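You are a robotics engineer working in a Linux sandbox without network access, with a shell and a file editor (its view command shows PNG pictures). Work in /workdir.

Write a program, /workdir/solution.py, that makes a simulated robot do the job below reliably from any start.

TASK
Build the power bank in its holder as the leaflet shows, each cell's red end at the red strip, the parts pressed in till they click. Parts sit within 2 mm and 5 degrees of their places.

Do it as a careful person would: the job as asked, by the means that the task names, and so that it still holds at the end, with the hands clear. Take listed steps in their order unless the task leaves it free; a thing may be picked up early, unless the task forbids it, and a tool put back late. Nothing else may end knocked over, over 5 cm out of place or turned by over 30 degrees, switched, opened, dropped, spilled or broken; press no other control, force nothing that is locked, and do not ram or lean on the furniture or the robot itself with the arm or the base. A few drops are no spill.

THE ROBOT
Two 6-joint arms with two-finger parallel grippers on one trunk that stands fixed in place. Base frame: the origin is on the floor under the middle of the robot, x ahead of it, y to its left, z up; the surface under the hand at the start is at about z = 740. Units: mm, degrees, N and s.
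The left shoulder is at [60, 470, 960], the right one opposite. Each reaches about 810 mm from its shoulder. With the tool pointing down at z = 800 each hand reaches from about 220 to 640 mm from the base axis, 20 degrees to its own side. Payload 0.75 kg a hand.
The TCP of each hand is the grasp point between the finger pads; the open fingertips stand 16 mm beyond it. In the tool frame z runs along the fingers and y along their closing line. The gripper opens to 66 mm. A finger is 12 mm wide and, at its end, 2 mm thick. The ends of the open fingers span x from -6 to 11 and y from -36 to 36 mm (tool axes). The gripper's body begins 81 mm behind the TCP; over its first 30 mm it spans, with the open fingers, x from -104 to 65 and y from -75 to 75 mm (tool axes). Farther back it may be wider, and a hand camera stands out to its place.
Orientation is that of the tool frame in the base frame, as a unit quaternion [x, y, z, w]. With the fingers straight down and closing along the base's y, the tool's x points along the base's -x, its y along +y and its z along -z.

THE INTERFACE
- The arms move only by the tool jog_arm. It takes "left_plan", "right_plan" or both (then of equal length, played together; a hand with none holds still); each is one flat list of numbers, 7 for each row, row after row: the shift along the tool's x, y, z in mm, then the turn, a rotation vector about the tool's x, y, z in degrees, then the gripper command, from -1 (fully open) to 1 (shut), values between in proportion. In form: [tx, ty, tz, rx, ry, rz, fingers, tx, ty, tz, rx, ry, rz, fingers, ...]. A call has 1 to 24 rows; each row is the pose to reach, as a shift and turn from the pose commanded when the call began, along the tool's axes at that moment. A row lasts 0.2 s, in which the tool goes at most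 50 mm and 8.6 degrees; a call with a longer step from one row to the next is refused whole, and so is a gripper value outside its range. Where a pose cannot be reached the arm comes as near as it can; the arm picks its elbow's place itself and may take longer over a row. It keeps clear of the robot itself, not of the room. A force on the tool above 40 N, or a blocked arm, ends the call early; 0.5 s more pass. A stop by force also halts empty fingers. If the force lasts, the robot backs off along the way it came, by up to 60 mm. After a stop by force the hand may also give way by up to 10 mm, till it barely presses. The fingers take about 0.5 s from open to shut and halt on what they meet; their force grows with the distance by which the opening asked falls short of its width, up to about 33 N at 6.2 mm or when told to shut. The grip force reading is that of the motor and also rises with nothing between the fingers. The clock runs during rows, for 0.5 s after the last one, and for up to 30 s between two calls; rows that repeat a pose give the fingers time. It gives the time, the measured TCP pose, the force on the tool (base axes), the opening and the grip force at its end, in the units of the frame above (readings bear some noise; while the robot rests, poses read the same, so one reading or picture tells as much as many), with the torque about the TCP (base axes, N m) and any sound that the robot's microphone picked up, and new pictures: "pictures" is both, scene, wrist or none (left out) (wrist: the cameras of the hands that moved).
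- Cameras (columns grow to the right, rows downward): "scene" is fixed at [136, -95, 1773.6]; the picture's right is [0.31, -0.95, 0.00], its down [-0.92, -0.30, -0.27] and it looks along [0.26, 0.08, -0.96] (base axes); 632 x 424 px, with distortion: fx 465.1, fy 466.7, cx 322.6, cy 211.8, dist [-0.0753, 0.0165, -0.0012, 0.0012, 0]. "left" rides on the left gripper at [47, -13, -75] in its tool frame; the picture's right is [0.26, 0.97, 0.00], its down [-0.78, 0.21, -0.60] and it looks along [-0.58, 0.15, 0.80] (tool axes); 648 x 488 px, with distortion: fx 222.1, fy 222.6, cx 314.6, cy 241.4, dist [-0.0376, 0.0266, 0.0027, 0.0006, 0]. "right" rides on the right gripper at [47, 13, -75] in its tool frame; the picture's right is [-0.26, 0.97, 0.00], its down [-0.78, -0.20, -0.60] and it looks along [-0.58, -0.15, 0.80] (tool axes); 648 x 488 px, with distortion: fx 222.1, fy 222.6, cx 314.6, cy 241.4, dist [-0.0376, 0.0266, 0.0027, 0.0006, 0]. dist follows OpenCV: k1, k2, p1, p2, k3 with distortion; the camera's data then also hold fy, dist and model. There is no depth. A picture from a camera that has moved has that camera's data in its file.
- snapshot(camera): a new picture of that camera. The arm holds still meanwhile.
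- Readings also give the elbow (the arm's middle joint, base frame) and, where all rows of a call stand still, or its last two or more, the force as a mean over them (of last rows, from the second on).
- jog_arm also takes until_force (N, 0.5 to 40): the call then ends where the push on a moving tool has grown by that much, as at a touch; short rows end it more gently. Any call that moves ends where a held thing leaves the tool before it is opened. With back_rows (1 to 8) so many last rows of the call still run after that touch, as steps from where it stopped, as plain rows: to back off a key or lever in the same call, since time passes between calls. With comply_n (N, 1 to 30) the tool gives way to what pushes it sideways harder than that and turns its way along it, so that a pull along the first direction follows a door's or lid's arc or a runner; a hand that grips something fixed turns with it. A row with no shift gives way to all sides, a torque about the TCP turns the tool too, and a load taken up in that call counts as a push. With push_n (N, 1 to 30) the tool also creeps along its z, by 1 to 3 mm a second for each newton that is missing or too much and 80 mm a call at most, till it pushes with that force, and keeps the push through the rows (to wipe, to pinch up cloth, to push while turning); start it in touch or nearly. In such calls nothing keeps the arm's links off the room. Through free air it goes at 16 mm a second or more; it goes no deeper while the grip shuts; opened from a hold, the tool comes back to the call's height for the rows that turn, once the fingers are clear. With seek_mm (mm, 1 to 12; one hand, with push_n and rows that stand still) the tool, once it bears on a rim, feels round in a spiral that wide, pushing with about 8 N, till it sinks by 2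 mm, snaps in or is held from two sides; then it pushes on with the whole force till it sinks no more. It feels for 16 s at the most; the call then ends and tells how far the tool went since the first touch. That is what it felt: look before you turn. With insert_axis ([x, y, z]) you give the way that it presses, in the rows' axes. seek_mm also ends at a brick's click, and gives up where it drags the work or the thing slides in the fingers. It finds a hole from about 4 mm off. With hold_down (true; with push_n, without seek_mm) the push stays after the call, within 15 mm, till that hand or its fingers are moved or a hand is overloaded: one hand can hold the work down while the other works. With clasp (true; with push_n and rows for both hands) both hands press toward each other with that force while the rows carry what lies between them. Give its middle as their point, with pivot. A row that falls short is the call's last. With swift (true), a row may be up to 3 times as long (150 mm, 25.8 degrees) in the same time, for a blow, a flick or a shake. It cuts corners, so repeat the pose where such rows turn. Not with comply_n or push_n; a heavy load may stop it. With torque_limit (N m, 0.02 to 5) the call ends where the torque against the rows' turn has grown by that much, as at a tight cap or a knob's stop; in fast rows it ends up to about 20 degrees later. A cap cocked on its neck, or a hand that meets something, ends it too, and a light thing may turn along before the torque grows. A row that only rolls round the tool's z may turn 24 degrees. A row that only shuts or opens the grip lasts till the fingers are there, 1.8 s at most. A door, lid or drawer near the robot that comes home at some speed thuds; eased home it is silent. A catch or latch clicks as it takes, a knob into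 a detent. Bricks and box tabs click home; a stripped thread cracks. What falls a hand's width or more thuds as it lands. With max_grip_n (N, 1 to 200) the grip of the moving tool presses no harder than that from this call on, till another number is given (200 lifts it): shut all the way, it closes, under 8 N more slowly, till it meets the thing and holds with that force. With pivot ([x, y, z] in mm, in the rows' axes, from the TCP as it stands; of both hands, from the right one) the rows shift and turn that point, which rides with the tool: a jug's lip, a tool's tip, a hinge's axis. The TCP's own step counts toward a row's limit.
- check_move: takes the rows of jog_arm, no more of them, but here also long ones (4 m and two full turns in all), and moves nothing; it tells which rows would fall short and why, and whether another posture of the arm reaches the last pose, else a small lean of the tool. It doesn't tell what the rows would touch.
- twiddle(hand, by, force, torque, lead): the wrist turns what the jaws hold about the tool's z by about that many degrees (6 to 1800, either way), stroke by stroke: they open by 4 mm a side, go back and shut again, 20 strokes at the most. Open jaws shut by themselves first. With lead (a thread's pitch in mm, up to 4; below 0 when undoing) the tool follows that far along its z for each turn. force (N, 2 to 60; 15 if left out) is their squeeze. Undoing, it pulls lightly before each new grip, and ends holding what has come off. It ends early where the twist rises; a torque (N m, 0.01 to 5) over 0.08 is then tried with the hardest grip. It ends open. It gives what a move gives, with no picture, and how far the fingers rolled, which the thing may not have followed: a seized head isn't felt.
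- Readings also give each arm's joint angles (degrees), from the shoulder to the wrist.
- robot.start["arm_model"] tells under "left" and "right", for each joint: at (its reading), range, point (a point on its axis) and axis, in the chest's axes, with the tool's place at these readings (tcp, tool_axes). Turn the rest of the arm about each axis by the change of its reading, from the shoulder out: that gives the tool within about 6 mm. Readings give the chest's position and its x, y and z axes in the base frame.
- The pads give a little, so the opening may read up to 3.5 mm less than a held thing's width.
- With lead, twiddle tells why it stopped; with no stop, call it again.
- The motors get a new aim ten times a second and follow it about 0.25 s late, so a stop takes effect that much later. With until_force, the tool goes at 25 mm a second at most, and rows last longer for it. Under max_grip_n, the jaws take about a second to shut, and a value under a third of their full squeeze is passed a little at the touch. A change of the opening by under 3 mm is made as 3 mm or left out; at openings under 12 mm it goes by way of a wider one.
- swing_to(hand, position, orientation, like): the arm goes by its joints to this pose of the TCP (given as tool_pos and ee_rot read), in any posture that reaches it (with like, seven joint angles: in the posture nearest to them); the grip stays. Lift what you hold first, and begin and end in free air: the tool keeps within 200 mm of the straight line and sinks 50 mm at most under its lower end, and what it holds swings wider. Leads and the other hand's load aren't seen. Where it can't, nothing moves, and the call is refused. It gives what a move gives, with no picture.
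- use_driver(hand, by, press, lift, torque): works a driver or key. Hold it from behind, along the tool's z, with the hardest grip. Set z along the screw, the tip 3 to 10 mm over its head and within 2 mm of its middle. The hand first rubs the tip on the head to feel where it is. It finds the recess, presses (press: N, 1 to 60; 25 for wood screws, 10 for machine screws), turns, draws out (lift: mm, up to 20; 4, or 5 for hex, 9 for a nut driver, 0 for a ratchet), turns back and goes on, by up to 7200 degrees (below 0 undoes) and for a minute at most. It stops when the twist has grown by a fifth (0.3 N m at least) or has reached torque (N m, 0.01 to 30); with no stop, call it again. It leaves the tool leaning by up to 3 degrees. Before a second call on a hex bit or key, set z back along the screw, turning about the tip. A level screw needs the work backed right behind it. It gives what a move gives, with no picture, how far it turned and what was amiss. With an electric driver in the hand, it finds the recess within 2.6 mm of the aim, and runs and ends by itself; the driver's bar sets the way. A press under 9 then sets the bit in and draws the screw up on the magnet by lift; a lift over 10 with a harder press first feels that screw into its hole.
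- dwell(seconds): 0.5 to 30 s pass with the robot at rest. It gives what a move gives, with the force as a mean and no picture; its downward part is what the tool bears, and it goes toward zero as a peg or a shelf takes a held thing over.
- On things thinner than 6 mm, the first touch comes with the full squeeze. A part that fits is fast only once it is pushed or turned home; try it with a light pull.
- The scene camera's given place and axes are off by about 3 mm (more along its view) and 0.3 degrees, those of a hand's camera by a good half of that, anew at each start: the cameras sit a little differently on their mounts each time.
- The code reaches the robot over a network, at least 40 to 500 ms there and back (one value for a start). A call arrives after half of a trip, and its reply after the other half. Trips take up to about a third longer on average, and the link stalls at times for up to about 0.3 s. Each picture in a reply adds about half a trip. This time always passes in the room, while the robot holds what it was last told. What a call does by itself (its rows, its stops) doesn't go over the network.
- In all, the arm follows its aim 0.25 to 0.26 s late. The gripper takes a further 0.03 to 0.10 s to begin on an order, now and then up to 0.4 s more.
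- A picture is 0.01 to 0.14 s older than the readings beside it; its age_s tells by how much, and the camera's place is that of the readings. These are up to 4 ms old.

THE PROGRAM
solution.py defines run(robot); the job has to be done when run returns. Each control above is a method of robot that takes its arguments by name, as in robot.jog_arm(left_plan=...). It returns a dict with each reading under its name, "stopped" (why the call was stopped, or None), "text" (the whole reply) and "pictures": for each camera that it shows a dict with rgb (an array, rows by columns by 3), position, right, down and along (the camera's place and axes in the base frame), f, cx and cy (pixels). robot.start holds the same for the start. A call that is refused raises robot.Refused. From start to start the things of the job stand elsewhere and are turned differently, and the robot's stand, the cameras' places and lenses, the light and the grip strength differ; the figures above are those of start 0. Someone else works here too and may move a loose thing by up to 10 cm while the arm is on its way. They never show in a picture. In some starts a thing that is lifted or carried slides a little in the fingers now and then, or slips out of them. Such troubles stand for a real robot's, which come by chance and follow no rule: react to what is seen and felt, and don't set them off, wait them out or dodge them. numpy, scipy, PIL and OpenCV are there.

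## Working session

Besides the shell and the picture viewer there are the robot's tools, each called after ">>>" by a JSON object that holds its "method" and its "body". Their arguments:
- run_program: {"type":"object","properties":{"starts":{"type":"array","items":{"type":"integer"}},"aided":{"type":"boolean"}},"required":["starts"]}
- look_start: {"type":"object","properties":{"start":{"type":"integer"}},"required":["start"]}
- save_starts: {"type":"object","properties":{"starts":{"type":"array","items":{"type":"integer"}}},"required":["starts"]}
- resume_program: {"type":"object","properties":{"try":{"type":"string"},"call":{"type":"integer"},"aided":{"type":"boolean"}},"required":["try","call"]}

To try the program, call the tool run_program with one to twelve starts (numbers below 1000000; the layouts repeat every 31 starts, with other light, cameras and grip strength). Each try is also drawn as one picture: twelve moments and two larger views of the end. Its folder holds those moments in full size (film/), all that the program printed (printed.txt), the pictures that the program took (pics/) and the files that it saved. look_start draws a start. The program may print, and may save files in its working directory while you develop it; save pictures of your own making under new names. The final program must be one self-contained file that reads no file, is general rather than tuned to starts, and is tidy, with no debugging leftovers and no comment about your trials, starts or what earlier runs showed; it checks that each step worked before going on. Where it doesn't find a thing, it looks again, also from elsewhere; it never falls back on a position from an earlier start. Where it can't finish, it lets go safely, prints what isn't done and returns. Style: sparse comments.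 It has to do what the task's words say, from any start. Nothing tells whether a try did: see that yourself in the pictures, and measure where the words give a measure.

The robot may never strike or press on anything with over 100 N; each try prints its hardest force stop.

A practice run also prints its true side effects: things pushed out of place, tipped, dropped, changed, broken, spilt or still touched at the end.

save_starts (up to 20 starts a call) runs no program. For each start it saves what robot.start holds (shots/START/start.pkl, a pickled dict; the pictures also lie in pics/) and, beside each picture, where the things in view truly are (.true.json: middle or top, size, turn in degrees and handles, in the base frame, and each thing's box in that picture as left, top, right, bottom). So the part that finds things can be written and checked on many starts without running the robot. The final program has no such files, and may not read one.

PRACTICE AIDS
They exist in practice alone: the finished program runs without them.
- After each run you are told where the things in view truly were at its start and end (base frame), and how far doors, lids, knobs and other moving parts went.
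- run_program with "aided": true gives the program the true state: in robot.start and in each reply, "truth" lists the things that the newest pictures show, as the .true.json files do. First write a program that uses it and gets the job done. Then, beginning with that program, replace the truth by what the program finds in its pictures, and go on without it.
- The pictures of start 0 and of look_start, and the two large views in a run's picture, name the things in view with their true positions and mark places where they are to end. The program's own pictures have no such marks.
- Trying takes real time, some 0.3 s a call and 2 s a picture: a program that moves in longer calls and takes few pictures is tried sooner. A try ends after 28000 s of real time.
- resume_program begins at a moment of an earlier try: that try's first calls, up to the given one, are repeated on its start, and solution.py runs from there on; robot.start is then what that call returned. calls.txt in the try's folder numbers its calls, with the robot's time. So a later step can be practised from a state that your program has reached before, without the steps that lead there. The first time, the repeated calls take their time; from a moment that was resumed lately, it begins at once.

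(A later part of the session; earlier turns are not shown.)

```bash
cd /workdir; awk '$1>=367 && $1<=560' runs/076_start62/trace.txt | grep -v " look" | cut -c1-175
```

```text
367  in place red strip True 0.91 true [520 -65 767] t0 y-90 758-775
367 DONE red strip
369 EXAMINE white strip True [526.6 168.3 752.6] z[0.01 0.08 1.  ] h86 true [532 150 754] t0 y-90 746-763
369 PLAN white strip pick:l/37@0 seat:l/32@0
370  refit [-1. -0.  0.] [0. 0. 6.] sc 0.61 sh 0.59 [525.6 168.2 752.6] z[-0.    0.08  1.  ] h-88 true [532 150 754] t0 y-90 746-763
371  refit [-0.1 -0.   0. ] [-0. -0. -1.] sc 0.71 sh 0.64 [525.4 168.2 752.7] z[-0.    0.08  1.  ] h-89 true [532 150 754] t0 y-90 746-763
375  hold d [0. 0. 0.] [ 0.1  0.  -0.8] sh 0.60 op 0.8 true [531 151 787] t0 y-89 779-796
375  picked
375 PLAN white strip seat:l/32@-1
376  hold d [ 0. -0. -0.] [0.2 0.  0.1] sh 0.70 op 0.8 true [449 -76 797] t5 y-91 783-811
376  bearing True [0.5 0.1 1.1] sh 0.68 rel [-2.1 -0.7 31. ] [ 0.  -0.4 -0.4] sh 0.70 true [449 -76 797] t5 y-91 783-811
377  bearing True [ 2.   1.4 -0.2] sh 0.74 
378  hold d [ 0.5 -0.1 -0.6] [-0.1 -4.7  0.6] sh 0.57 op 0.8 true [449 -76 797] t5 y-91 784-811
380  bearing True [-0.4 -0.6 -0.5] sh 0.77 rel [ 2.6  0.7 16.2] [ 0.6 -0.5  0.3] sh 0.55 true [454 -74 783] t0 y-90 774-792
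384  bearing True [0.3 0.1 0.1] sh 0.76 rel [ 1.9  1.6 11.4] [-0.2  0.3  0.4] sh 0.58 true [453 -74 778] t1 y-90 769-787
393  load False 1 [ 0.7 -0.2 -1.4] [-2.3, 4.7, 9.9] 
395  bearing True [0.6 0.4 0.3] sh 0.77 rel [-0.1  0.4  3.8] [-4.5  0.6 -0.2] sh 0.57 true [450 -76 772] t5 y-90 758-785
395  touch [-0.1  0.4  3.8] ends [ 0.1  0.2 -1.2] [-0.4  0.6  8.9] true [450 -76 772] t5 y-90 758-785
397  bearing True [-0.4 -0.6 -0.6] sh 0.75 rel [ 1.6  4.4 14.8] [-3.8  0.   0.3] sh 0.57 true [452 -73 782] t4 y-90 769-795
402  bearing True [0.3 0.7 0.2] sh 0.72 rel [ 5.1  2.5 14.1] [-1.8 -0.8  0.8] sh 0.58 true [456 -75 781] t2 y-89 771-792
411  load False 1 [ 0.1  0.5 -1.2] [-2.8, 2.2, 2.8] 
413  bearing True [-0.4 -0.5  0.4] sh 0.79 rel [-14.6  -1.2  -9. ] [ 1.3  7.5 -2. ] sh 0.57 true [438 -79 757] t2 y-92 747-766
413  touch [-13.9  -1.   -5. ] ends [-11.5  -1.1  -3.6] [-16.3  -1.   -6.4] true [438 -79 757] t2 y-92 747-766
415  bearing True [-0.1  0.4 -0.5] sh 0.72 rel [-15.4   1.    3.7] [ 1.8  4.5 -1.5] sh 0.57 true [436 -77 769] t3 y-92 759-779
420  bearing True [-0.6 -0.4  0.1] sh 0.73 rel [-3.7 -0.9  8.5] [ 0.4 -0.6 -0.3] sh 0.58 true [447 -79 775] t1 y-90 767-784
429  load False 1 [ 0.2 -2.2 -0.1] [-11.2, 9.6, 12.5] 
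431  bearing True [-0.1 -0.6  0.5] sh 0.74 rel [-5.  -6.   8.3] [ 0.4  5.2 -0.2] sh 0.67 true [447 -84 774] t0 y-90 766-783
431  touch [-5.  -6.   8.3] ends [-4.7 -6.   8.8] [-5.2 -6.   7.8] true [447 -84 774] t0 y-90 766-783
433  bearing True [ 0.2  1.  -0.8] sh 0.73 rel [ 3.1 -2.4 15.9] [ 0.7  5.2 -0.9] sh 0.59 true [456 -81 782] t1 y-91 773-790
438  bearing True [ 0.1 -0.8  0.2] sh 0.75 rel [ 0.6 -0.3 12. ] [-0.2  0.3  0.5] sh 0.64 true [453 -78 778] t7 y-90 768-788
447  load False 1 [ 0.2 -0.2 -0.3] [2.3, -2.3, 11.2] 
449  bearing True [-0.1  0.3  0.7] sh 0.75 rel [-1.4  0.5  5.4] [-2.5  0.5  0. ] sh 0.74 true [451 -78 772] t7 y-90 758-786
449  touch [-1.4  0.5  5.4] ends [-1.4  0.4  2.6] [-1.3  0.5  8.2] true [451 -78 772] t7 y-90 758-786
451  bearing True [-0.1 -1.  -0.5] sh 0.74 rel [-1.7  2.4 10.3] [-0.9  0.7  0.5] sh 0.66 true [451 -75 776] t7 y-90 763-788
456  bearing True [ 0.1 -0.1 -0.1] sh 0.76 rel [-1.5  0.6 10.4] [-0.5  0.2  0.2] sh 0.68 true [451 -77 776] t7 y-90 765-788
465  load False 1 [-0.  -0.2 -1.1] [-7.5, 5.9, 10.0] 
467  bearing True [-0.1  0.9  0.6] sh 0.75 rel [-1.6  0.6  5.5] [-2.5  0.5 -0.2] sh 0.70 true [451 -78 772] t7 y-90 758-786
467  touch [-1.6  0.6  5.5] ends [-1.4  0.5  2.7] [-1.9  0.7  8.4] true [451 -78 772] t7 y-90 758-786
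469  bearing True [-0.2  0.6 -2. ] sh 0.67 rel [-1.7  3.2 13.1] [-0.2 -0.4 -0.7] sh 0.68 true [451 -76 778] t7 y-90 765-790
474  bearing True [ 0.  -0.9  1. ] sh 0.74 rel [-1.3 -1.4 10.2] [-0.6  0.7 -0. ] sh 0.72 true [451 -79 775] t6 y-90 762-788
483  load False 1 [-0.1 -0.5 -0.7] [-9.2, 8.1, 10.1] 
485  bearing True [0.1 0.4 0.8] sh 0.74 rel [-1.4 -3.6  6.1] [-2.1  0.4  0.1] sh 0.73 true [451 -82 772] t7 y-90 758-786
485  touch [-1.4 -3.6  6.1] ends [-1.5 -3.7  3.7] [-1.3 -3.6  8.5] true [451 -82 772] t7 y-90 758-786
486 SETBACK in seat the white strip does not go in
491 PLAN white strip seat:l/28@2
492  hold d [-0.  0.  0.] [-0.3  0.   0.7] sh 0.84 op 0.8 true [458 -75 797] t8 y-91 786-809
492  bearing True [-0.8 -6.7 -3.4] sh 0.65 rel [ 5.1 -4.4 28.7] [-1.6 -0.1  0.7] sh 0.78 true [458 -75 797] t8 y-91 786-809
494  bearing True [ 3.3 -7.  -1.3] sh 0.69 
495  hold d [-5.1  0.1 -1.5] [0.3 0.2 0. ] sh 0.66 op 0.8 true [458 -75 796] t8 y-91 785-808
497  bearing True [-0.2 -0.3  0.4] sh 0.62 rel [ 8.1  3.9 20.4] [-0.6 -0.8  0.9] sh 0.70 true [462 -74 789] t8 y-91 779-799
502  bearing True [-0.4 -0.3  0.5] sh 0.63 rel [ 7.1  3.  15.9] [-1.1 -0.5  0.9] sh 0.78 true [461 -75 784] t8 y-91 773-795
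511  load False 1 [-0.2  0.1 -0. ] [10.5, -9.5, 14.5] 
513  bearing True [0.3 1.7 0.1] sh 0.56 rel [ 6.2  3.1 15.1] [-1.  -0.4  0.6] sh 0.71 true [460 -77 783] t8 y-91 772-795
513  touch [ 6.2  3.1 15.1] ends [ 5.6  3.  14. ] [ 6.9  3.1 16.2] true [460 -77 783] t8 y-91 772-795
515  bearing True [ 0.  -0.3 -0.1] sh 0.56 rel [ 6.8  3.  15.2] [-1.1 -0.1  0.3] sh 0.71 true [460 -77 784] t8 y-91 772-795
520  bearing True [ 0.1  1.2 -0. ] sh 0.56 rel [ 6.7  2.2 15.2] [-1.1 -0.5  0.3] sh 0.72 true [460 -78 783] t8 y-91 772-795
529  load False 1 [-1.8  1.2 -8.1] [5.0, -4.5, 8.3] 
531  bearing True [1.1 1.3 3.5] sh 0.39 rel [-3.   1.2  8. ] [1.  0.7 0.4] sh 0.70 true [449 -80 773] t8 y-90 760-786
531  touch [-3.   1.2  8. ] ends [-3.4  1.1  9.2] [-2.6  1.3  6.8] true [449 -80 773] t8 y-90 760-786
533  bearing True [ 0.4  2.8 -0.7] sh 0.55 rel [-2.8  7.4  9. ] [2.3 1.  0.1] sh 0.73 true [449 -77 773] t8 y-90 760-785
538  bearing True [-0.7  1.   0.2] sh 0.53 rel [-1.8  4.8  8.8] [0.1 0.6 0.2] sh 0.89 true [451 -80 772] t7 y-90 758-786
547  load False 1 [-0.  -0.5 -0. ] [-2.9, 6.3, 22.9] 
549  bearing True [-0.4 -0.5  1. ] sh 0.44 rel [-1.3 -1.5  7.9] [ 0.3 -0.5 -0.7] sh 0.65 true [451 -86 772] t7 y-90 758-786
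549  touch [-1.3 -1.5  7.9] ends [ 0.5 -3.8  9.1] [-3.1  0.8  6.7] true [451 -86 772] t7 y-90 758-786
551  bearing True [-0.6 -1.5  3.1] sh 0.41 rel [-2.2 -3.3  9.9] [-2.1 -1.2 -1.4] sh 0.74 true [450 -86 772] t9 y-91 758-786
552 SETBACK in seat stopped in row 5 (left hand): the force on the tool passed its limit at 47 N (the readings are from after the 
556 SETBACK in recover stopped in row 5 (left hand): the force on the tool passed its limit at 46 N (the readings are from after the 
558 SETBACK in recover stopped in row 6 (left hand): the force on the tool passed its limit at 46 N (the readings are from after the 
```

```bash
cd /workdir; ls; wc -l src/*; ls runs | tail -8
```

```text
dev
e
mk
pics
runs
shots
solution.py
src
start0
v
   185 src/a_geom.py
    98 src/b_models.py
   322 src/c_vision.py
   232 src/d_arm.py
   240 src/e_parts.py
   349 src/f_bench.py
   142 src/g_plan.py
   406 src/h_hands.py
    85 src/hh_awkward.py
   139 src/i_lid.py
   159 src/j_job.py
  2357 total
075_start30
075_start7
076_start57
076_start62
076_start64
076_start65
076_start68
076_start81
```

```bash
cd /workdir; cat src/hh_awkward.py src/j_job.py
```

```text
# ---------------------------------------------------------------- parts that lie where no proper grip gets at them

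def set_down(bench, arm):
    """Puts the held part on a free spot of the table, as it is held."""
    around, grid = bench.obstacles(), np.mgrid[-180:60:20, -280:281:20, 0:1].reshape(3, -1).T + bench.holder.T[:3, 3]
    ways = [shifted(turned(arm.tool, Z * yaw, arm.tip), -arm.tip) for yaw in (0, -30, 30, -60, 60, -90, 90)]
    spots = np.vstack([shifted(T, grid + Z * (0.5 - lowest(bench.loaded(arm, T)))) for T in ways])
    strains = bench.strain(arm, spots)
    for room, limit in ((25, 1), (14, 3), (7, 8), (2, 30)):
        for T in (spots[k] for k in np.argsort(strains) if strains[k] < limit):
            if clearance(bench.loaded(arm, T)[::-1], around, room) >= room:
                bench.travel(arm, hover(arm, T, 25))
                glide(arm, T, step=3, free=False)
                let_go(arm, 10)
                return rise(arm, 40)
    raise Setback('no spot is free')


def fetch(bench, part):
    """Pinches a part in whatever way works and puts it down where there is room; false if there is no way."""
    around, points, options = bench.obstacles(part), apply(part.T, part.shape.points), []
    for arm, up in itertools.product(bench.arms, (0, 1.5)):
        for T, cost in zip(*stances(bench, arm, part.middle + Z * up)):
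            width, (x, y, z) = np.ptp(points @ T[:3, 1]), np.abs(T[:3, 1] @ part.T[:3, :3])
            if max(x, y, z, np.hypot(x, y) * (part.kind.axis is not None)) > 0.93:  # pinched askew, it would shoot away
                options.append((cost + width / 2 + up, Step('pick', arm, inv(part.T) @ T, width, part.T)))
    for room, (_, step) in itertools.product((3, 0.2), sorted(options, key=lambda option: option[0])):
        if clearance(hand(part.T @ step.grip, step.width + part.kind.room)[::-1], around, room) >= room:
            bench.tried.append((step.arm, part.T @ step.grip))
            bench.park(bench.other(step.arm))
            grasp(bench, part, step)
            step.arm.width = max(step.arm.opening + 1, 6)
            check_grip(step.arm)
            lift(bench, step.arm)
            set_down(bench, step.arm)
            return True
    return False


def shoves(part):
    """Where the tips may be set to slide a part, which way, and how hard they bear down: behind a cell, on top of a block."""
    if part.name != 'cell':
        return [(part.middle + Z * (part.middle[2] - part.foot + 2), turn(Z * yaw) @ X, 5) for yaw in range(0, 360, 30)]
    frame = flat(*part.middle, heading(part.T[:3, 0]))
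    ways = [((-40, y, -2), X) for y in (0, -3, 3, -6, 6)] + [((x, -17, -2), Y) for x in (0, -27, 27)]
    return [(apply(frame, np.multiply(point, (side, side, 1))), frame[:3, :3] @ way * side, 0) for point, way in ways for side in SIDES]


def shove(bench, part):
    """Slides a part with shut fingers to where there is more room; false if there is no way."""
    around, options = [b for b in bench.obstacles(part) if norm(b.middle - part.middle) < b.shape.radius + 220], []
    skin = np.vstack([apply(b.T, b.shape.skin[::5]) for b in hand(np.eye(4), 0)])
    spine = part.middle + np.outer(np.linspace(-0.75, 0.75, 5), part.T[:3, 0] * part.shape.high[0])

    def room(shift):
        return clearance([Body(part.shape, shifted(part.T, shift))], around, 1)

    def trouble(shift):
        free = np.min([b.distances(spine + shift + 18 * Z, 30) for b in around], 0)
        return max(min(norm((part.middle + shift - arm.shoulder)[:2]) for arm in bench.arms) - 640, 0) / 4 - (free.max() + free.mean()) / 2
    for (tip, way, force), arm in itertools.product(shoves(part), bench.arms):
        T, cost = stances(bench, arm, tip)
        for shift in np.outer(range(0, 100, 15), way):
            points = skin @ T[:, :3, :3].swapaxes(1, 2) + T[:, None, :3, 3] + shift
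            tight = 4 - np.min([b.distances(points, 4).min(1) for b in around], 0)
            cost = np.maximum(cost, strain(arm.joints_for(shifted(T, shift))) + tight ** 3)
            T, cost = T[cost < 30], cost[cost < 30]
            if not len(T) or room(shift + Z) < min(room(Z), 0) - 1 or not bench.on_mat(part.middle + shift) and shift[0] < 0:
                break
            if trouble(shift) < trouble(0 * Z) - 1:
                own = trouble(shift) + norm(shift) / 30 + norm(np.cross(tip - part.middle, way)) / 4
                options += [(own + cost[k] / 3, arm, T[k], shift, force) for k in np.argsort(cost)[:8]]
    for _, arm, T, shift, force in sorted(options, key=lambda option: option[0]):
        if all(clearance(hand(shifted(T, s), 0), around, 2) > 1.5 for s in [*np.linspace(shift, 0, 7), 20 * Z, shift + 20 * Z]):
            bench.tried.append((arm, T))
            bench.park(bench.other(arm))
            T = reach(bench, part, Step('shove', arm, inv(part.T) @ T, 0, part.T), 0)
            for arm.push, end in ((-force * Z, T), (unit(shift) * force / 2 - force * Z, shifted(T, shift))):
                glide(arm, end, step=3, free=False)
            arm.push, part.T = np.zeros(3), shifted(part.T, shift)
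            rise(arm, 40)
            return True
    return False


# ---------------------------------------------------------------- the job

def prepare(bench):
    for arm in bench.arms:
        arm.steady()
        bench.park(arm)
        bench.find_mount(arm)
    bench.find_holder()
    for arm in bench.arms:
        bench.tour(arm)
    views = bench.survey()
    bench.sight_afar(views)
    bench.take_stock(views)


def locate(bench, name):
    """The next loose part of a kind, made sure of by a close look."""
    for slant in ((0, 0), (0.6, 0), (0, 0.6), (0, -0.6), None):
        for _ in range(4):
            loose = [p for p in bench.parts if p.name == name and not p.seated]
            if not loose:
                break
            part = min(loose, key=lambda p: norm(p.middle - bench.holder.middle) + 500 * p.failures)
            if bench.examine(part):
                return part
            bench.parts.remove(part)
            bench.look_round(part.middle)
        if slant:
            bench.take_stock(bench.survey(slant))
    raise GiveUp(f'no {name} was found')


def recover(bench):
    """Gets both hands into free air after a setback, and gives the parts that they have lost."""
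    lost = []
    for arm in bench.arms:
        arm.push = np.zeros(3)
        if arm.held and (not gripped(arm) or arm.held is bench.other(arm).held and gripped(bench.other(arm))):
            part = arm.held
            let_go(arm, 14)
            lost += [part] * (part is not bench.other(arm).held)
    for arm in sorted(bench.arms, key=lambda arm: arm.held is not None):
        if arm.tip[2] < TABLE + 70:
            rise(arm, 40)
        arm.steady()
        if not arm.held:
            bench.park(arm)
    return lost


def missing_clicks(bench):
    return sum(p.seated and not p.kind.thin for p in bench.parts) - bench.link.clicks


def lies_in(part, place):
    off = overhang(part, part.kind.likes(place, part.T))
    return norm(off[:, :2]).max() < 6 and off[:, 2].max() < 15


def put_in(bench, name, place):
    """Takes a part to its place step by step, planning anew after each, till it is seated."""
    part, amiss, stuck, bench.tried = None, False, 0, []
    for _ in range(40):
        try:
            if amiss:
                part, amiss = None, False
                for lost in recover(bench):
                    bench.parts.remove(lost)
                    bench.look_round(lost.middle * (1, 1, 0) + Z * TABLE)
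            if not bench.named('lid'):
                locate(bench, 'lid')
            bearer = next((arm for arm in bench.arms if arm.held), None)
            part = bearer.held if bearer else part or locate(bench, name)
            if name == 'lid':
                return close(bench, part, place)
            goal = bench.shell.T @ place
            if not bearer and lies_in(part, goal) and (missing_clicks(bench) < 0 or name == 'cell' and press_home(bench, part, goal)):
                part.T, part.seated = goal, True
                return
            steps = Planner(bench, part, goal).plan()
            if bearer and (steps is None or part.failures > 1):
                set_down(bench, bearer)
                part.failures, part = 0, None
            elif steps is None:
                part.failures += 1
                if part.failures > 1:
                    stuck += not (part.kind.small and fetch(bench, part) or not part.kind.thin and shove(bench, part))
                    part.failures = 1
                if stuck > 2:
                    raise GiveUp(f'there is no way to take the {name} to its place')
                part = None
            else:
                step = steps[0]
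                bench.tried += [(s.arm, leaned(s.T @ s.grip, s.lean)) for s in (step, step.taker) if s]
                bench.park(bench.other(step.arm))
                {'pick': pick, 'rest': rest, 'pass': hand_over, 'seat': seat}[step.what](bench, part, step)
                if part.seated:
                    return
        except Setback:
            amiss = True
    raise GiveUp(f'the {name} would not go in')


def look_over(bench):
    """After a pop: presses home again what still lies in its place, and takes the others for lost."""
    seated = sorted((p for p in bench.parts if p.seated and not p.kind.thin), key=lambda p: (p.name == 'charger', -p.middle[1]))
    for part in seated:
        with contextlib.suppress(Setback):
            if missing_clicks(bench) > 0:
                recover(bench)
                if not in_place(bench, part):
                    bench.parts.remove(part)
                    bench.look_round(part.middle)
                elif part.name != 'charger' or all(p.name != 'gauge' for p in seated):
                    press_home(bench, part, part.T, tries=1)


def undone(bench):
    """The steps whose parts are not in their places."""
    return [(name, place) for name, place in STEPS if not any(
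        p.seated and p.name == name and norm(p.middle - apply(bench.shell.T @ place, p.shape.middle)) < 10 for p in bench.parts)]


def build(bench):
    prepare(bench)
    for _ in range(2 * len(STEPS)):
        put_in(bench, *undone(bench)[0])
        if not undone(bench):
            return
        look_over(bench)


def withdraw(bench):
    """Leaves the hands empty and clear of the work."""
    for _ in range(3):
        try:
            recover(bench)
            for arm in bench.arms:
                if arm.held:
                    set_down(bench, arm)
                    bench.park(arm)
            return
        except Setback:
            continue


def run(robot):
    bench = Bench(robot)
    try:
        build(bench)
    except (GiveUp, Setback) as trouble:
        print(f'Stopped, since {trouble}.')
    withdraw(bench)
    if undone(bench):
        print(f'Not put in: {", ".join(name for name, _ in undone(bench))}.')
    else:
        print('The power bank is built' + (', but a part in it has come loose.' if missing_clicks(bench) > 0 else '.'))
```

```bash
cd /workdir; cat src/h_hands.py
```

```text
# ---------------------------------------------------------------- taking and leaving parts

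FORCES = (10, 18, 25, 31, 37)
DITHERS = np.array([(0, 0, 0), (0, 0, 0), (0.7, 0, 0), (-0.7, 0, 0), (0, 0.7, 0), (0, -0.7, 0)])
PRESSED_FROM_ABOVE = {'cell': (8, [(x, 0, 8.1) for x in (0, -12, 12)]), 'charger': (0, [(0, y, -0.35) for y in (3, 6, 1)])}


def hover(arm, T, height):
    """Joint angles above a pose, drawn in toward the shoulder where the arm would be too straight."""
    inward = unit((arm.shoulder - T[:3, 3]) * (1, 1, 0))
    q = arm.joints_for(np.array([shifted(T, Z * height + inward * d) for d in range(0, 60, 3)]))
    return q[(strain(q) + np.arange(len(q)) * 0.5).argmin()]


def glide(arm, T, pictures='none', step=5, free=True):
    return move({arm: arm.line(T, step)}, pictures, free)


def rise(arm, height, pictures='none'):
    """Straight up out of the work, then on to a height."""
    path = np.vstack([arm.line(shifted(arm.tool, Z * min(height, 18)), 5), hover(arm, arm.tool, height)])
    return move({arm: path}, pictures, free=False)


def settle_at(arm, T, within=0.6, tries=3):
    for _ in range(tries):
        if norm(arm.tip - apply(T, TIP)) > within:
            move({arm: arm.joints_for(T)})


def descend(arm, T, up):
    """Comes down onto a pose, and anew from a little above it where the sticky joints leave the tips off it."""
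    for attempt in range(3):
        if attempt:
            glide(arm, shifted(T, up * 3.5), step=3)
        glide(arm, T, step=3)
        miss = arm.tip - apply(T, TIP)
        if -2 < miss @ up < 0.7 and norm(np.cross(miss, up)) < 1.3:
            return


def squeeze(arm, grip, pictures='none'):
    arm.grip = grip
    return send({arm: [arm.aim] * 3}, pictures)


def let_go(arm, room=8):
    """Opens the fingers; where they would wedge between the neighbours and take those along, less widely."""
    part = arm.held
    part.T, arm.held = arm.tool @ arm.hold, None
    for _ in range(3):
        squeeze(arm, arm.width + room)
        if arm.opening > min(arm.grip, OPEN) - 1:
            return
        room = max(arm.opening - arm.width - 1, 2)
        squeeze(arm, 0)
        if part.name == 'cell' and room == 2:
            glide(arm, shifted(arm.tool, Z * 3), step=2, free=False)
    squeeze(arm, arm.width + 2)


def in_hand(bench, arm, loose):
    """How a held part may shift. Its own hand sees a thin one only edge-on, and cannot tell a small one's distance or turn."""
    axes, kind = arm.tool[:3, :3].T, arm.held.kind
    if kind.small and loose < 3:
        across = unit(np.cross(axes[1], arm.tip - arm.camera_at(arm.q)[:3, 3]))
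        return freedom([arm.held], arm.tip, [1.5 * loose * across, 0.2 * axes[1]], 0)
    loose = 0.05 if kind.thin and arm.width < 5 and not bench.witness else loose
    return freedom([arm.held], arm.tip, axes * [[1.5 * loose], [0.2], [1.5 * loose]], axes * [[0.7], [3 * loose], [0.7]])


def gripped(arm):
    return max(arm.width - 4, 0.35) < arm.opening < arm.width + (-0.1 if arm.held.kind.small else 2.5)


def check_grip(arm):
    if not gripped(arm):
        raise Setback(f'the {arm.held.name} is not in the fingers as it should be')


def views_for(bench, arm):
    """The hand's view and that of the other hand if it watches, with the freedom of the latter."""
    views = [bench.view(a) for a in (arm, bench.witness) if a]
    return views, [freedom([v], arm.tip, 0.4, 0.15) for v in views[1:]]


def find_hold(bench, arm, loose=1.0):
    """Fits the held part in the pictures."""
    check_grip(arm)
    (views, freedoms), part = views_for(bench, arm), arm.held
    for size, reaches in ((loose, (10 * len(views), 5, 3)), (3, (30, 10, 5, 3))):
        bodies = bench.scene([part])
        Fit([(view, bodies) for view in views], [in_hand(bench, arm, size)] + freedoms, reaches)
        if share(part) > 0.35:
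            arm.hold = inv(arm.tool) @ part.T
            return
    raise Setback(f'the {part.name} is not seen in the fingers')


def take_bearing(bench, arm, marks, size=1.0):
    """Fits the given things and the held part in the pictures, and corrects the arm's pose by them."""
    (views, freedoms), held = views_for(bench, arm), [arm.held] if arm.held else []
    view, camera, places, bodies = views[0], views[0].T, [b.T for b in marks], bench.scene(marks + held)
    freedoms += [freedom([view] + view.fingers + held, arm.tip, size, size / 3)] + [in_hand(bench, arm, 0.4) for _ in held]
    freedoms += [freedom([b], b.middle, 0.5 if b is bench.holder else 0.25, (0, 0, 0.3)) for b in marks[1:]]
    Fit([(v, bodies) for v in views], freedoms, (20, 8, 3) if size > 2 else (9, 5, 3))
    for body, T in zip(marks, places):
        body.T = T
    if sum(b.support for b in marks) < max(100, 0.25 * sum(b.seen for b in marks)):
        return False
    if held and share(arm.held) > 0.3:
        arm.hold = inv(view.T @ inv(camera) @ arm.tool) @ arm.held.T
    arm.local = view.T @ inv(camera) @ arm.local
    return True


def post_witness(bench, arm, place, marks):
    """Sends the other hand to watch a long part from the side as it goes in."""
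    other, target = bench.other(arm), place[:3, 3] + Z * 15
    away = unit((target - other.shoulder) * (1, 1, 0))
    across = unit(np.cross(place[:3, 0], Z))
    busy = bench.loaded(arm, arm.tool) + bench.loaded(arm, place @ inv(arm.hold))
    _, q = bench.viewpoint(other, target, 200, across * np.sign(across @ away) + 0.4 * away - Z * 1.1, busy)
    if q is not None:
        bench.travel(other, q, 'wrist')
        if take_bearing(bench, other, marks, 3):
            bench.witness = other


def reach(bench, part, step, opening, up=Z, depth=0):
    """Steers the fingers to their place at a part by sight, and gives the pose that they were to take."""
    arm, others, views = step.arm, bench.things(part), []
    goal = leaned(part.T @ step.grip, step.lean)
    aside = goal[:3, :2] @ (-22, -24 * arm.sign) * (1, 1, 0)
    arm.grip = min(step.width + 24, OPEN)
    bench.travel(arm, hover(arm, shifted(goal, aside), 42), 'wrist')
    for size, height in ((4, 18), (1.5, 5)):
        views.append(bench.view(arm))
        views[-1].cover(others)
        refine(part, views, others, size, (20, 8, 3) if size > 2 else (10, 5, 3), True)
        goal = leaned(part.T @ step.grip, step.lean)
        if max(part.score, share(part) * part.kind.thin) < 0.4 or not np.isfinite(strain(arm.joints_for(goal))):
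            raise Setback(f'the {part.name} is not where it was')
        arm.grip = opening
        glide(arm, shifted(goal, up * height), 'wrist' if size > 2 else 'none')
    settle_at(arm, shifted(goal, up * height), 1.2, 1)
    descend(arm, shifted(goal, -Z * depth), up)
    return goal


def grasp(bench, part, step, giver=None):
    arm = step.arm
    part.T = part.kind.likes(giver.tool @ giver.hold if giver else part.T, step.T)
    up, depth = (-(part.T @ step.grip)[:3, 2], 1) if giver else (Z, 2 * part.prone)
    goal = reach(bench, part, step, step.width + part.kind.room, up, depth)
    off = inv(arm.tool) @ goal
    off = shifted(turned(np.eye(4), Y * turn_of(off), TIP), (apply(off, TIP) - TIP) * (1, 0, 1))
    arm.held, arm.hold, arm.width = part, off @ inv(step.grip), step.width
    squeeze(arm, 0)


def lift(bench, arm, pictures='none'):
    """Raises the held part, after sliding it out where it lies under the lid's rim."""
    def room(shift, bodies):
        return clearance(bench.loaded(arm, shifted(arm.tool, shift))[::-1], bodies, 3)
    lid, around = [bench.named('lid')], bench.obstacles()
    if room(12 * Z, lid) < 1.5:
        shifts = (turn(Z * yaw) @ X * far + Z for far in range(6, 70, 6) for yaw in range(0, 360, 30))
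        free = (s for s in shifts if room(s + 12 * Z, lid) > 2.9 and min(room(s * (u, u, 1), around) for u in (0.5, 1)) > min(room(Z, around), 0) - 1)
        glide(arm, shifted(arm.tool, next(free, Z)), step=3, free=False)
    rise(arm, 35, pictures)


def pick(bench, part, step, giver=None):
    arm = step.arm
    grasp(bench, part, step, giver)
    if part.name == 'torch' and step.width < 13 and (arm.opening > 9.9) != (step.width > 11):  # its sides differ too little for the camera
        arm.hold, arm.width = arm.hold @ flat(0, 0, 0, 90), 22 - step.width
    check_grip(arm)
    if giver:
        let_go(giver, 14)
        glide(giver, giver.tool @ pose(-Z * 45), step=10, free=False)
        bench.park(giver)
        rise(arm, 5, 'wrist')
    else:
        lift(bench, arm, 'wrist')
    find_hold(bench, arm)


def hand_over(bench, part, step):
    bench.travel(step.arm, step.T @ inv(step.arm.hold))
    check_grip(step.arm)
    pick(bench, part, step.taker, step.arm)


def rest(bench, part, step):
    """Puts the held part down on the lid, to take it anew."""
    arm = step.arm
    bench.travel(arm, hover(arm, step.T @ inv(arm.hold), 15), 'wrist')
    check_grip(arm)
    if not take_bearing(bench, arm, [bench.named('lid')], 3):
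        bench.parts.remove(bench.named('lid'))
        raise Setback('the lid is not where it was')
    glide(arm, shifted(step.T, Z * 4) @ inv(arm.hold))
    glide(arm, shifted(step.T, -Z * 0.8) @ inv(arm.hold), step=2, free=False)
    let_go(arm, 10)
    part.T = resting(part.shape, part.T, apply(step.T, part.shape.points)[:, 2].min())
    rise(arm, 35)


def load(arm, forces):
    """Bears down with the tips, which are in touch, by steps of force till something clicks; then eases off again."""
    start, tip, lead, low = arm.aim, arm.tip, arm.give(arm.q, -Z), 0
    with contextlib.suppress(Setback):
        for force in forces:
            if not arm.link.clicked:
                send({arm: start + np.outer(np.linspace(low, force, 4)[1:], lead)})
                low = force
        if low:
            send({arm: start + np.outer((low / 2, 0), lead)})
    if arm.tip[2] > tip[2] + 10:
        arm.steady()


def stances(bench, arm, tip):
    """The tool's poses with its tips at a point and its jaws about level, and their costs."""
    R = turn(Z * heading(tip - arm.shoulder)) @ STANCES[np.abs(STANCES[..., 2, 1]) < 0.3]
    T = pose(tip - R @ TIP, R)
    cost = bench.strain(arm, T) + (T[:, 2, 1] / 0.2) ** 2
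    ok = (cost < 40) & ((T[:, 2, :3] @ PALM.points.T).min(1) + T[:, 2, 3] > TABLE + 6)
    return T[ok], cost[ok]


def pressing(bench, points):
    """The arm that reaches some points best with shut fingers, and its pose at the first of them."""
    def cost(option):
        arm, T = option
        return max(strain(arm.joints_for(shifted(T, p - points[0]))) for p in points) + \
            (angle_between(T[:3, 2], -Z) / 20) ** 2 + 0.5 * (arm.q[1] < 0)
    arm, T = min(((arm, pointed(arm, points[0], tilt)) for arm in bench.arms for tilt in range(0, 52, 4)), key=cost)
    arm.grip = 0
    return arm, T


def touch(bench, arm, T, marks):
    """Sets the fingers' ends on the surface at the tips of a pose."""
    T = shifted(T, Z * (5 * abs(T[2, 0]) + 2 * abs(T[2, 1])))
    if gap(arm.tool, T)[0] > 35:
        bench.park(bench.other(arm))
        bench.travel(arm, shifted(T, Z * 10), 'wrist')
    else:
        glide(arm, shifted(T, Z * 8), 'wrist')
    if arm.opening > arm.grip + 3:
        arm.grip = arm.opening + 4
        raise Setback('something is between the fingers')
    if not take_bearing(bench, arm, marks, 2.5):
        raise Setback('the work is not seen')
    glide(arm, shifted(T, Z * 4), step=2)
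    settle_at(arm, shifted(T, Z * 4), 0.8)
    glide(arm, shifted(T, -Z * 2), step=2, free=False)
    return T


def press(bench, arm, T, marks):
    """Presses on a part that lies in its place; true if it clicks."""
    bench.link.listen()
    touch(bench, arm, T, marks)
    load(arm, FORCES)
    rise(arm, 20)
    return bench.link.clicked


def press_home(bench, part, place, arm=None, tries=3):
    """Presses a part down into its place, with the arm that stands over it or else the best one; true if it clicks."""
    grip, points = PRESSED_FROM_ABOVE.get(part.name, (0, [Z * part.shape.middle[2]]))
    points = apply(place, part.shape.middle) + np.array(points[:tries])
    if arm:
        T = arm.tool
    else:
        options = [(cost + (angle_between(T[:3, 2], -Z) / 20) ** 2 - 100 * abs(T[1, 1]), arm, T)
                   for arm in bench.arms for T, cost in zip(*stances(bench, arm, points[0]))]
        _, arm, T = min(options, key=lambda option: option[0])
    arm.grip = grip
    clicked = any(press(bench, arm, shifted(T, point - apply(T, TIP)), bench.landmarks(part)) for point in points)
    rise(arm, 30)
    return clicked


def line_up(bench, arm, marks, T):
    """Brings the held part to a pose by what the camera shows."""
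    for _ in range(2):
        check_grip(arm)
        take_bearing(bench, arm, marks)
        goal = T @ inv(arm.hold)
        if norm((arm.tip - apply(goal, TIP)) * (1, 1, 0.3)) < 0.8 and gap(arm.tool, goal)[1] < 1:
            return
        glide(arm, goal, step=3)
        settle_at(arm, goal, 0.7, 2)


def offset_in_touch(bench, arm, marks, place):
    """How far the held part's middle and its ends are from their places; since it touches, it cannot be lower than those."""
    check_grip(arm)
    take_bearing(bench, arm, marks)
    T, shape = arm.tool @ arm.hold, arm.held.shape
    ray = apply(T, shape.middle) - arm.camera_at(arm.q)[:3, 3]
    T = shifted(T, ray / ray[2] * np.clip(place[2, 3] - T[2, 3], 0, 4))
    arm.hold = inv(arm.tool) @ T
    points = np.outer((0, -1, 1), X * shape.high[0])
    return apply(T, points) - apply(place, points)


def way_in(part, place, drop, outward):
    """The legs by which a part goes into its place from just above it: each a row of poses and a force to bear with."""
    entry = part.kind.entry
    if part.name == 'cell':  # the red end first, and against its strip
        stops = (-3.5, 8, entry + 8), (-3.5, 8, entry + 0.5), (2, 8, entry + 0.5), (2, 4, entry - 5), (0, 2, drop)
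        return [([shifted(nosed(place, angle), (x, 0, z)) for x, angle, z in stops], 0 * Z)]
    if 'strip' in part.name:  # down on the ribs, and along them to the wall
        legs = ([(-1.2, entry + 2.5), (-1.2, entry - 1)], 0, 0), ([(-0.5, entry - 1.5)], 0.5, 1.5), ([(0.5, entry - 2)], 2, 1.5), ([(0.3, drop)], 1, 1.5)
        return [([shifted(place, (outward * x, 0.7, z)) for x, z in stops], outward * X * aside - Z * down) for stops, aside, down in legs]
    return [([shifted(place, Z * z) for z in [entry + 2.5, entry - 3] + [drop - 1] * part.kind.thin], 0 * Z)]


def follow(arm, legs, shift):
    """Takes the held part slowly along legs."""
    for poses, arm.push in legs:
        tools = [arm.tool] + [shifted(T, shift) @ inv(arm.hold) for T in poses]
        move({arm: np.vstack([arm.line(B, 2, A) for A, B in zip(tools, tools[1:])])}, free=False)
    arm.push = np.zeros(3)


def lower(bench, arm, marks, place, drop):
    """Lowers the held part into its place, and presses a small one home; false if that does not work."""
    part, kind, pressed = arm.held, arm.held.kind, 0
    legs = way_in(part, place, drop, np.sign(place[0, 3] - bench.shell.T[0, 3]))
    above = legs[0][0].pop(0)
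    glide(arm, shifted(above, Z * 5) @ inv(arm.hold), 'wrist')
    for dither in DITHERS:
        line_up(bench, arm, marks, shifted(above, dither))
        follow(arm, legs, dither)
        load(arm, [4] * (part.name != 'cell'))
        off = offset_in_touch(bench, arm, marks, place)
        if bench.link.clicked or norm(off[0, :2]) < 2 + kind.thin / 2 and off[0, 2] < drop + 3.5 + kind.thin and \
                off[:, 2].max() < (kind.entry - 1.2 if kind.thin else max(drop + 5, kind.entry - 4)):
            load(arm, FORCES if kind.small else FORCES[:kind.thin])
            pressed += 1
            if bench.link.clicked or not kind.small:
                return True
        glide(arm, shifted(arm.tool, Z * (kind.entry + 4 - off[:, 2].min())), 'wrist', 3, False)
        if pressed == 3:
            break
    if part.name == 'button' and pressed == 3:  # its ends look alike, but only one of them fits
        arm.hold, part.symmetries = arm.hold @ (kind.symmetries[1] if (arm.tool @ arm.hold)[2, 2] > 0 else UPRIGHT), kind.symmetries[::2]
    else:
        part.failures += 1 + kind.small
    return False


def seat(bench, part, step):
    arm, kind, marks, hold = step.arm, part.kind, bench.landmarks(part), step.arm.hold
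    bench.travel(arm, hover(arm, step.T @ inv(hold), kind.entry + 22), 'wrist')
    find_hold(bench, arm)
    if not take_bearing(bench, arm, marks, 3):
        raise Setback('the shell is not seen')
    if kind.thin:
        post_witness(bench, arm, step.T, marks)
        find_hold(bench, arm)
    place = nosed(kind.likes(step.T, step.T @ inv(hold) @ arm.hold), -kind.nose / 2)
    drop = drop_for(bench, part, place @ inv(arm.hold), arm.width, 3) if kind.entry > 5 else 0
    if drop is None or not np.isfinite(strain(arm.joints_for(place @ inv(arm.hold)))) or gap(hold, arm.hold)[1] > 12:
        raise Setback(f'the {part.name} has shifted in the fingers')
    bench.link.listen()
    if not lower(bench, arm, marks, place, drop):
        raise Setback(f'the {part.name} does not go in')
    let_go(arm, 8 if kind.thin else 4)
    rise(arm, 20)
    arm.steady()
    if kind.thin or bench.link.clicked:
        rise(arm, 30)
    elif not press_home(bench, part, place, arm):
        raise Setback(f'the {part.name} does not click')
    part.T = place
    if kind.thin and not in_place(bench, part):
        raise Setback(f'the {part.name} is not in its place')
    part.seated = True


def overhang(part, place):
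    """How far the two ends of a long part are from their places."""
    ends = np.outer(SIDES, np.eye(3)[part.shape.high.argmax()] * (part.shape.high.max() - 2))
    return apply(inv(place) @ part.T, ends) - ends


def in_place(bench, part):
    """Tells by a look whether a part stands where it has been put."""
    place, across = part.T, part.T[:3, 1] * part.kind.thin
    view = bench.look(part.middle, 130, across * np.sign(across @ (part.middle - bench.shell.middle)) - 1.2 * Z)
    Fit([(view, bench.scene(bench.landmarks() + [part]))],
        [freedom([view], part.middle, 3, 1), freedom([part], part.middle, 1.5, 1.5)], (20, 8, 3))
    view.cover(bench.things(part))
    shows = share(part) > 0.4 and (part.kind.thin or part.kind.marks.agreement(part.T[None], [view])[0][0] > 0.2)
    off, part.T = overhang(part, place), place
    return shows and norm(off).max() < 2.5 + 2 * (not part.kind.thin)
```

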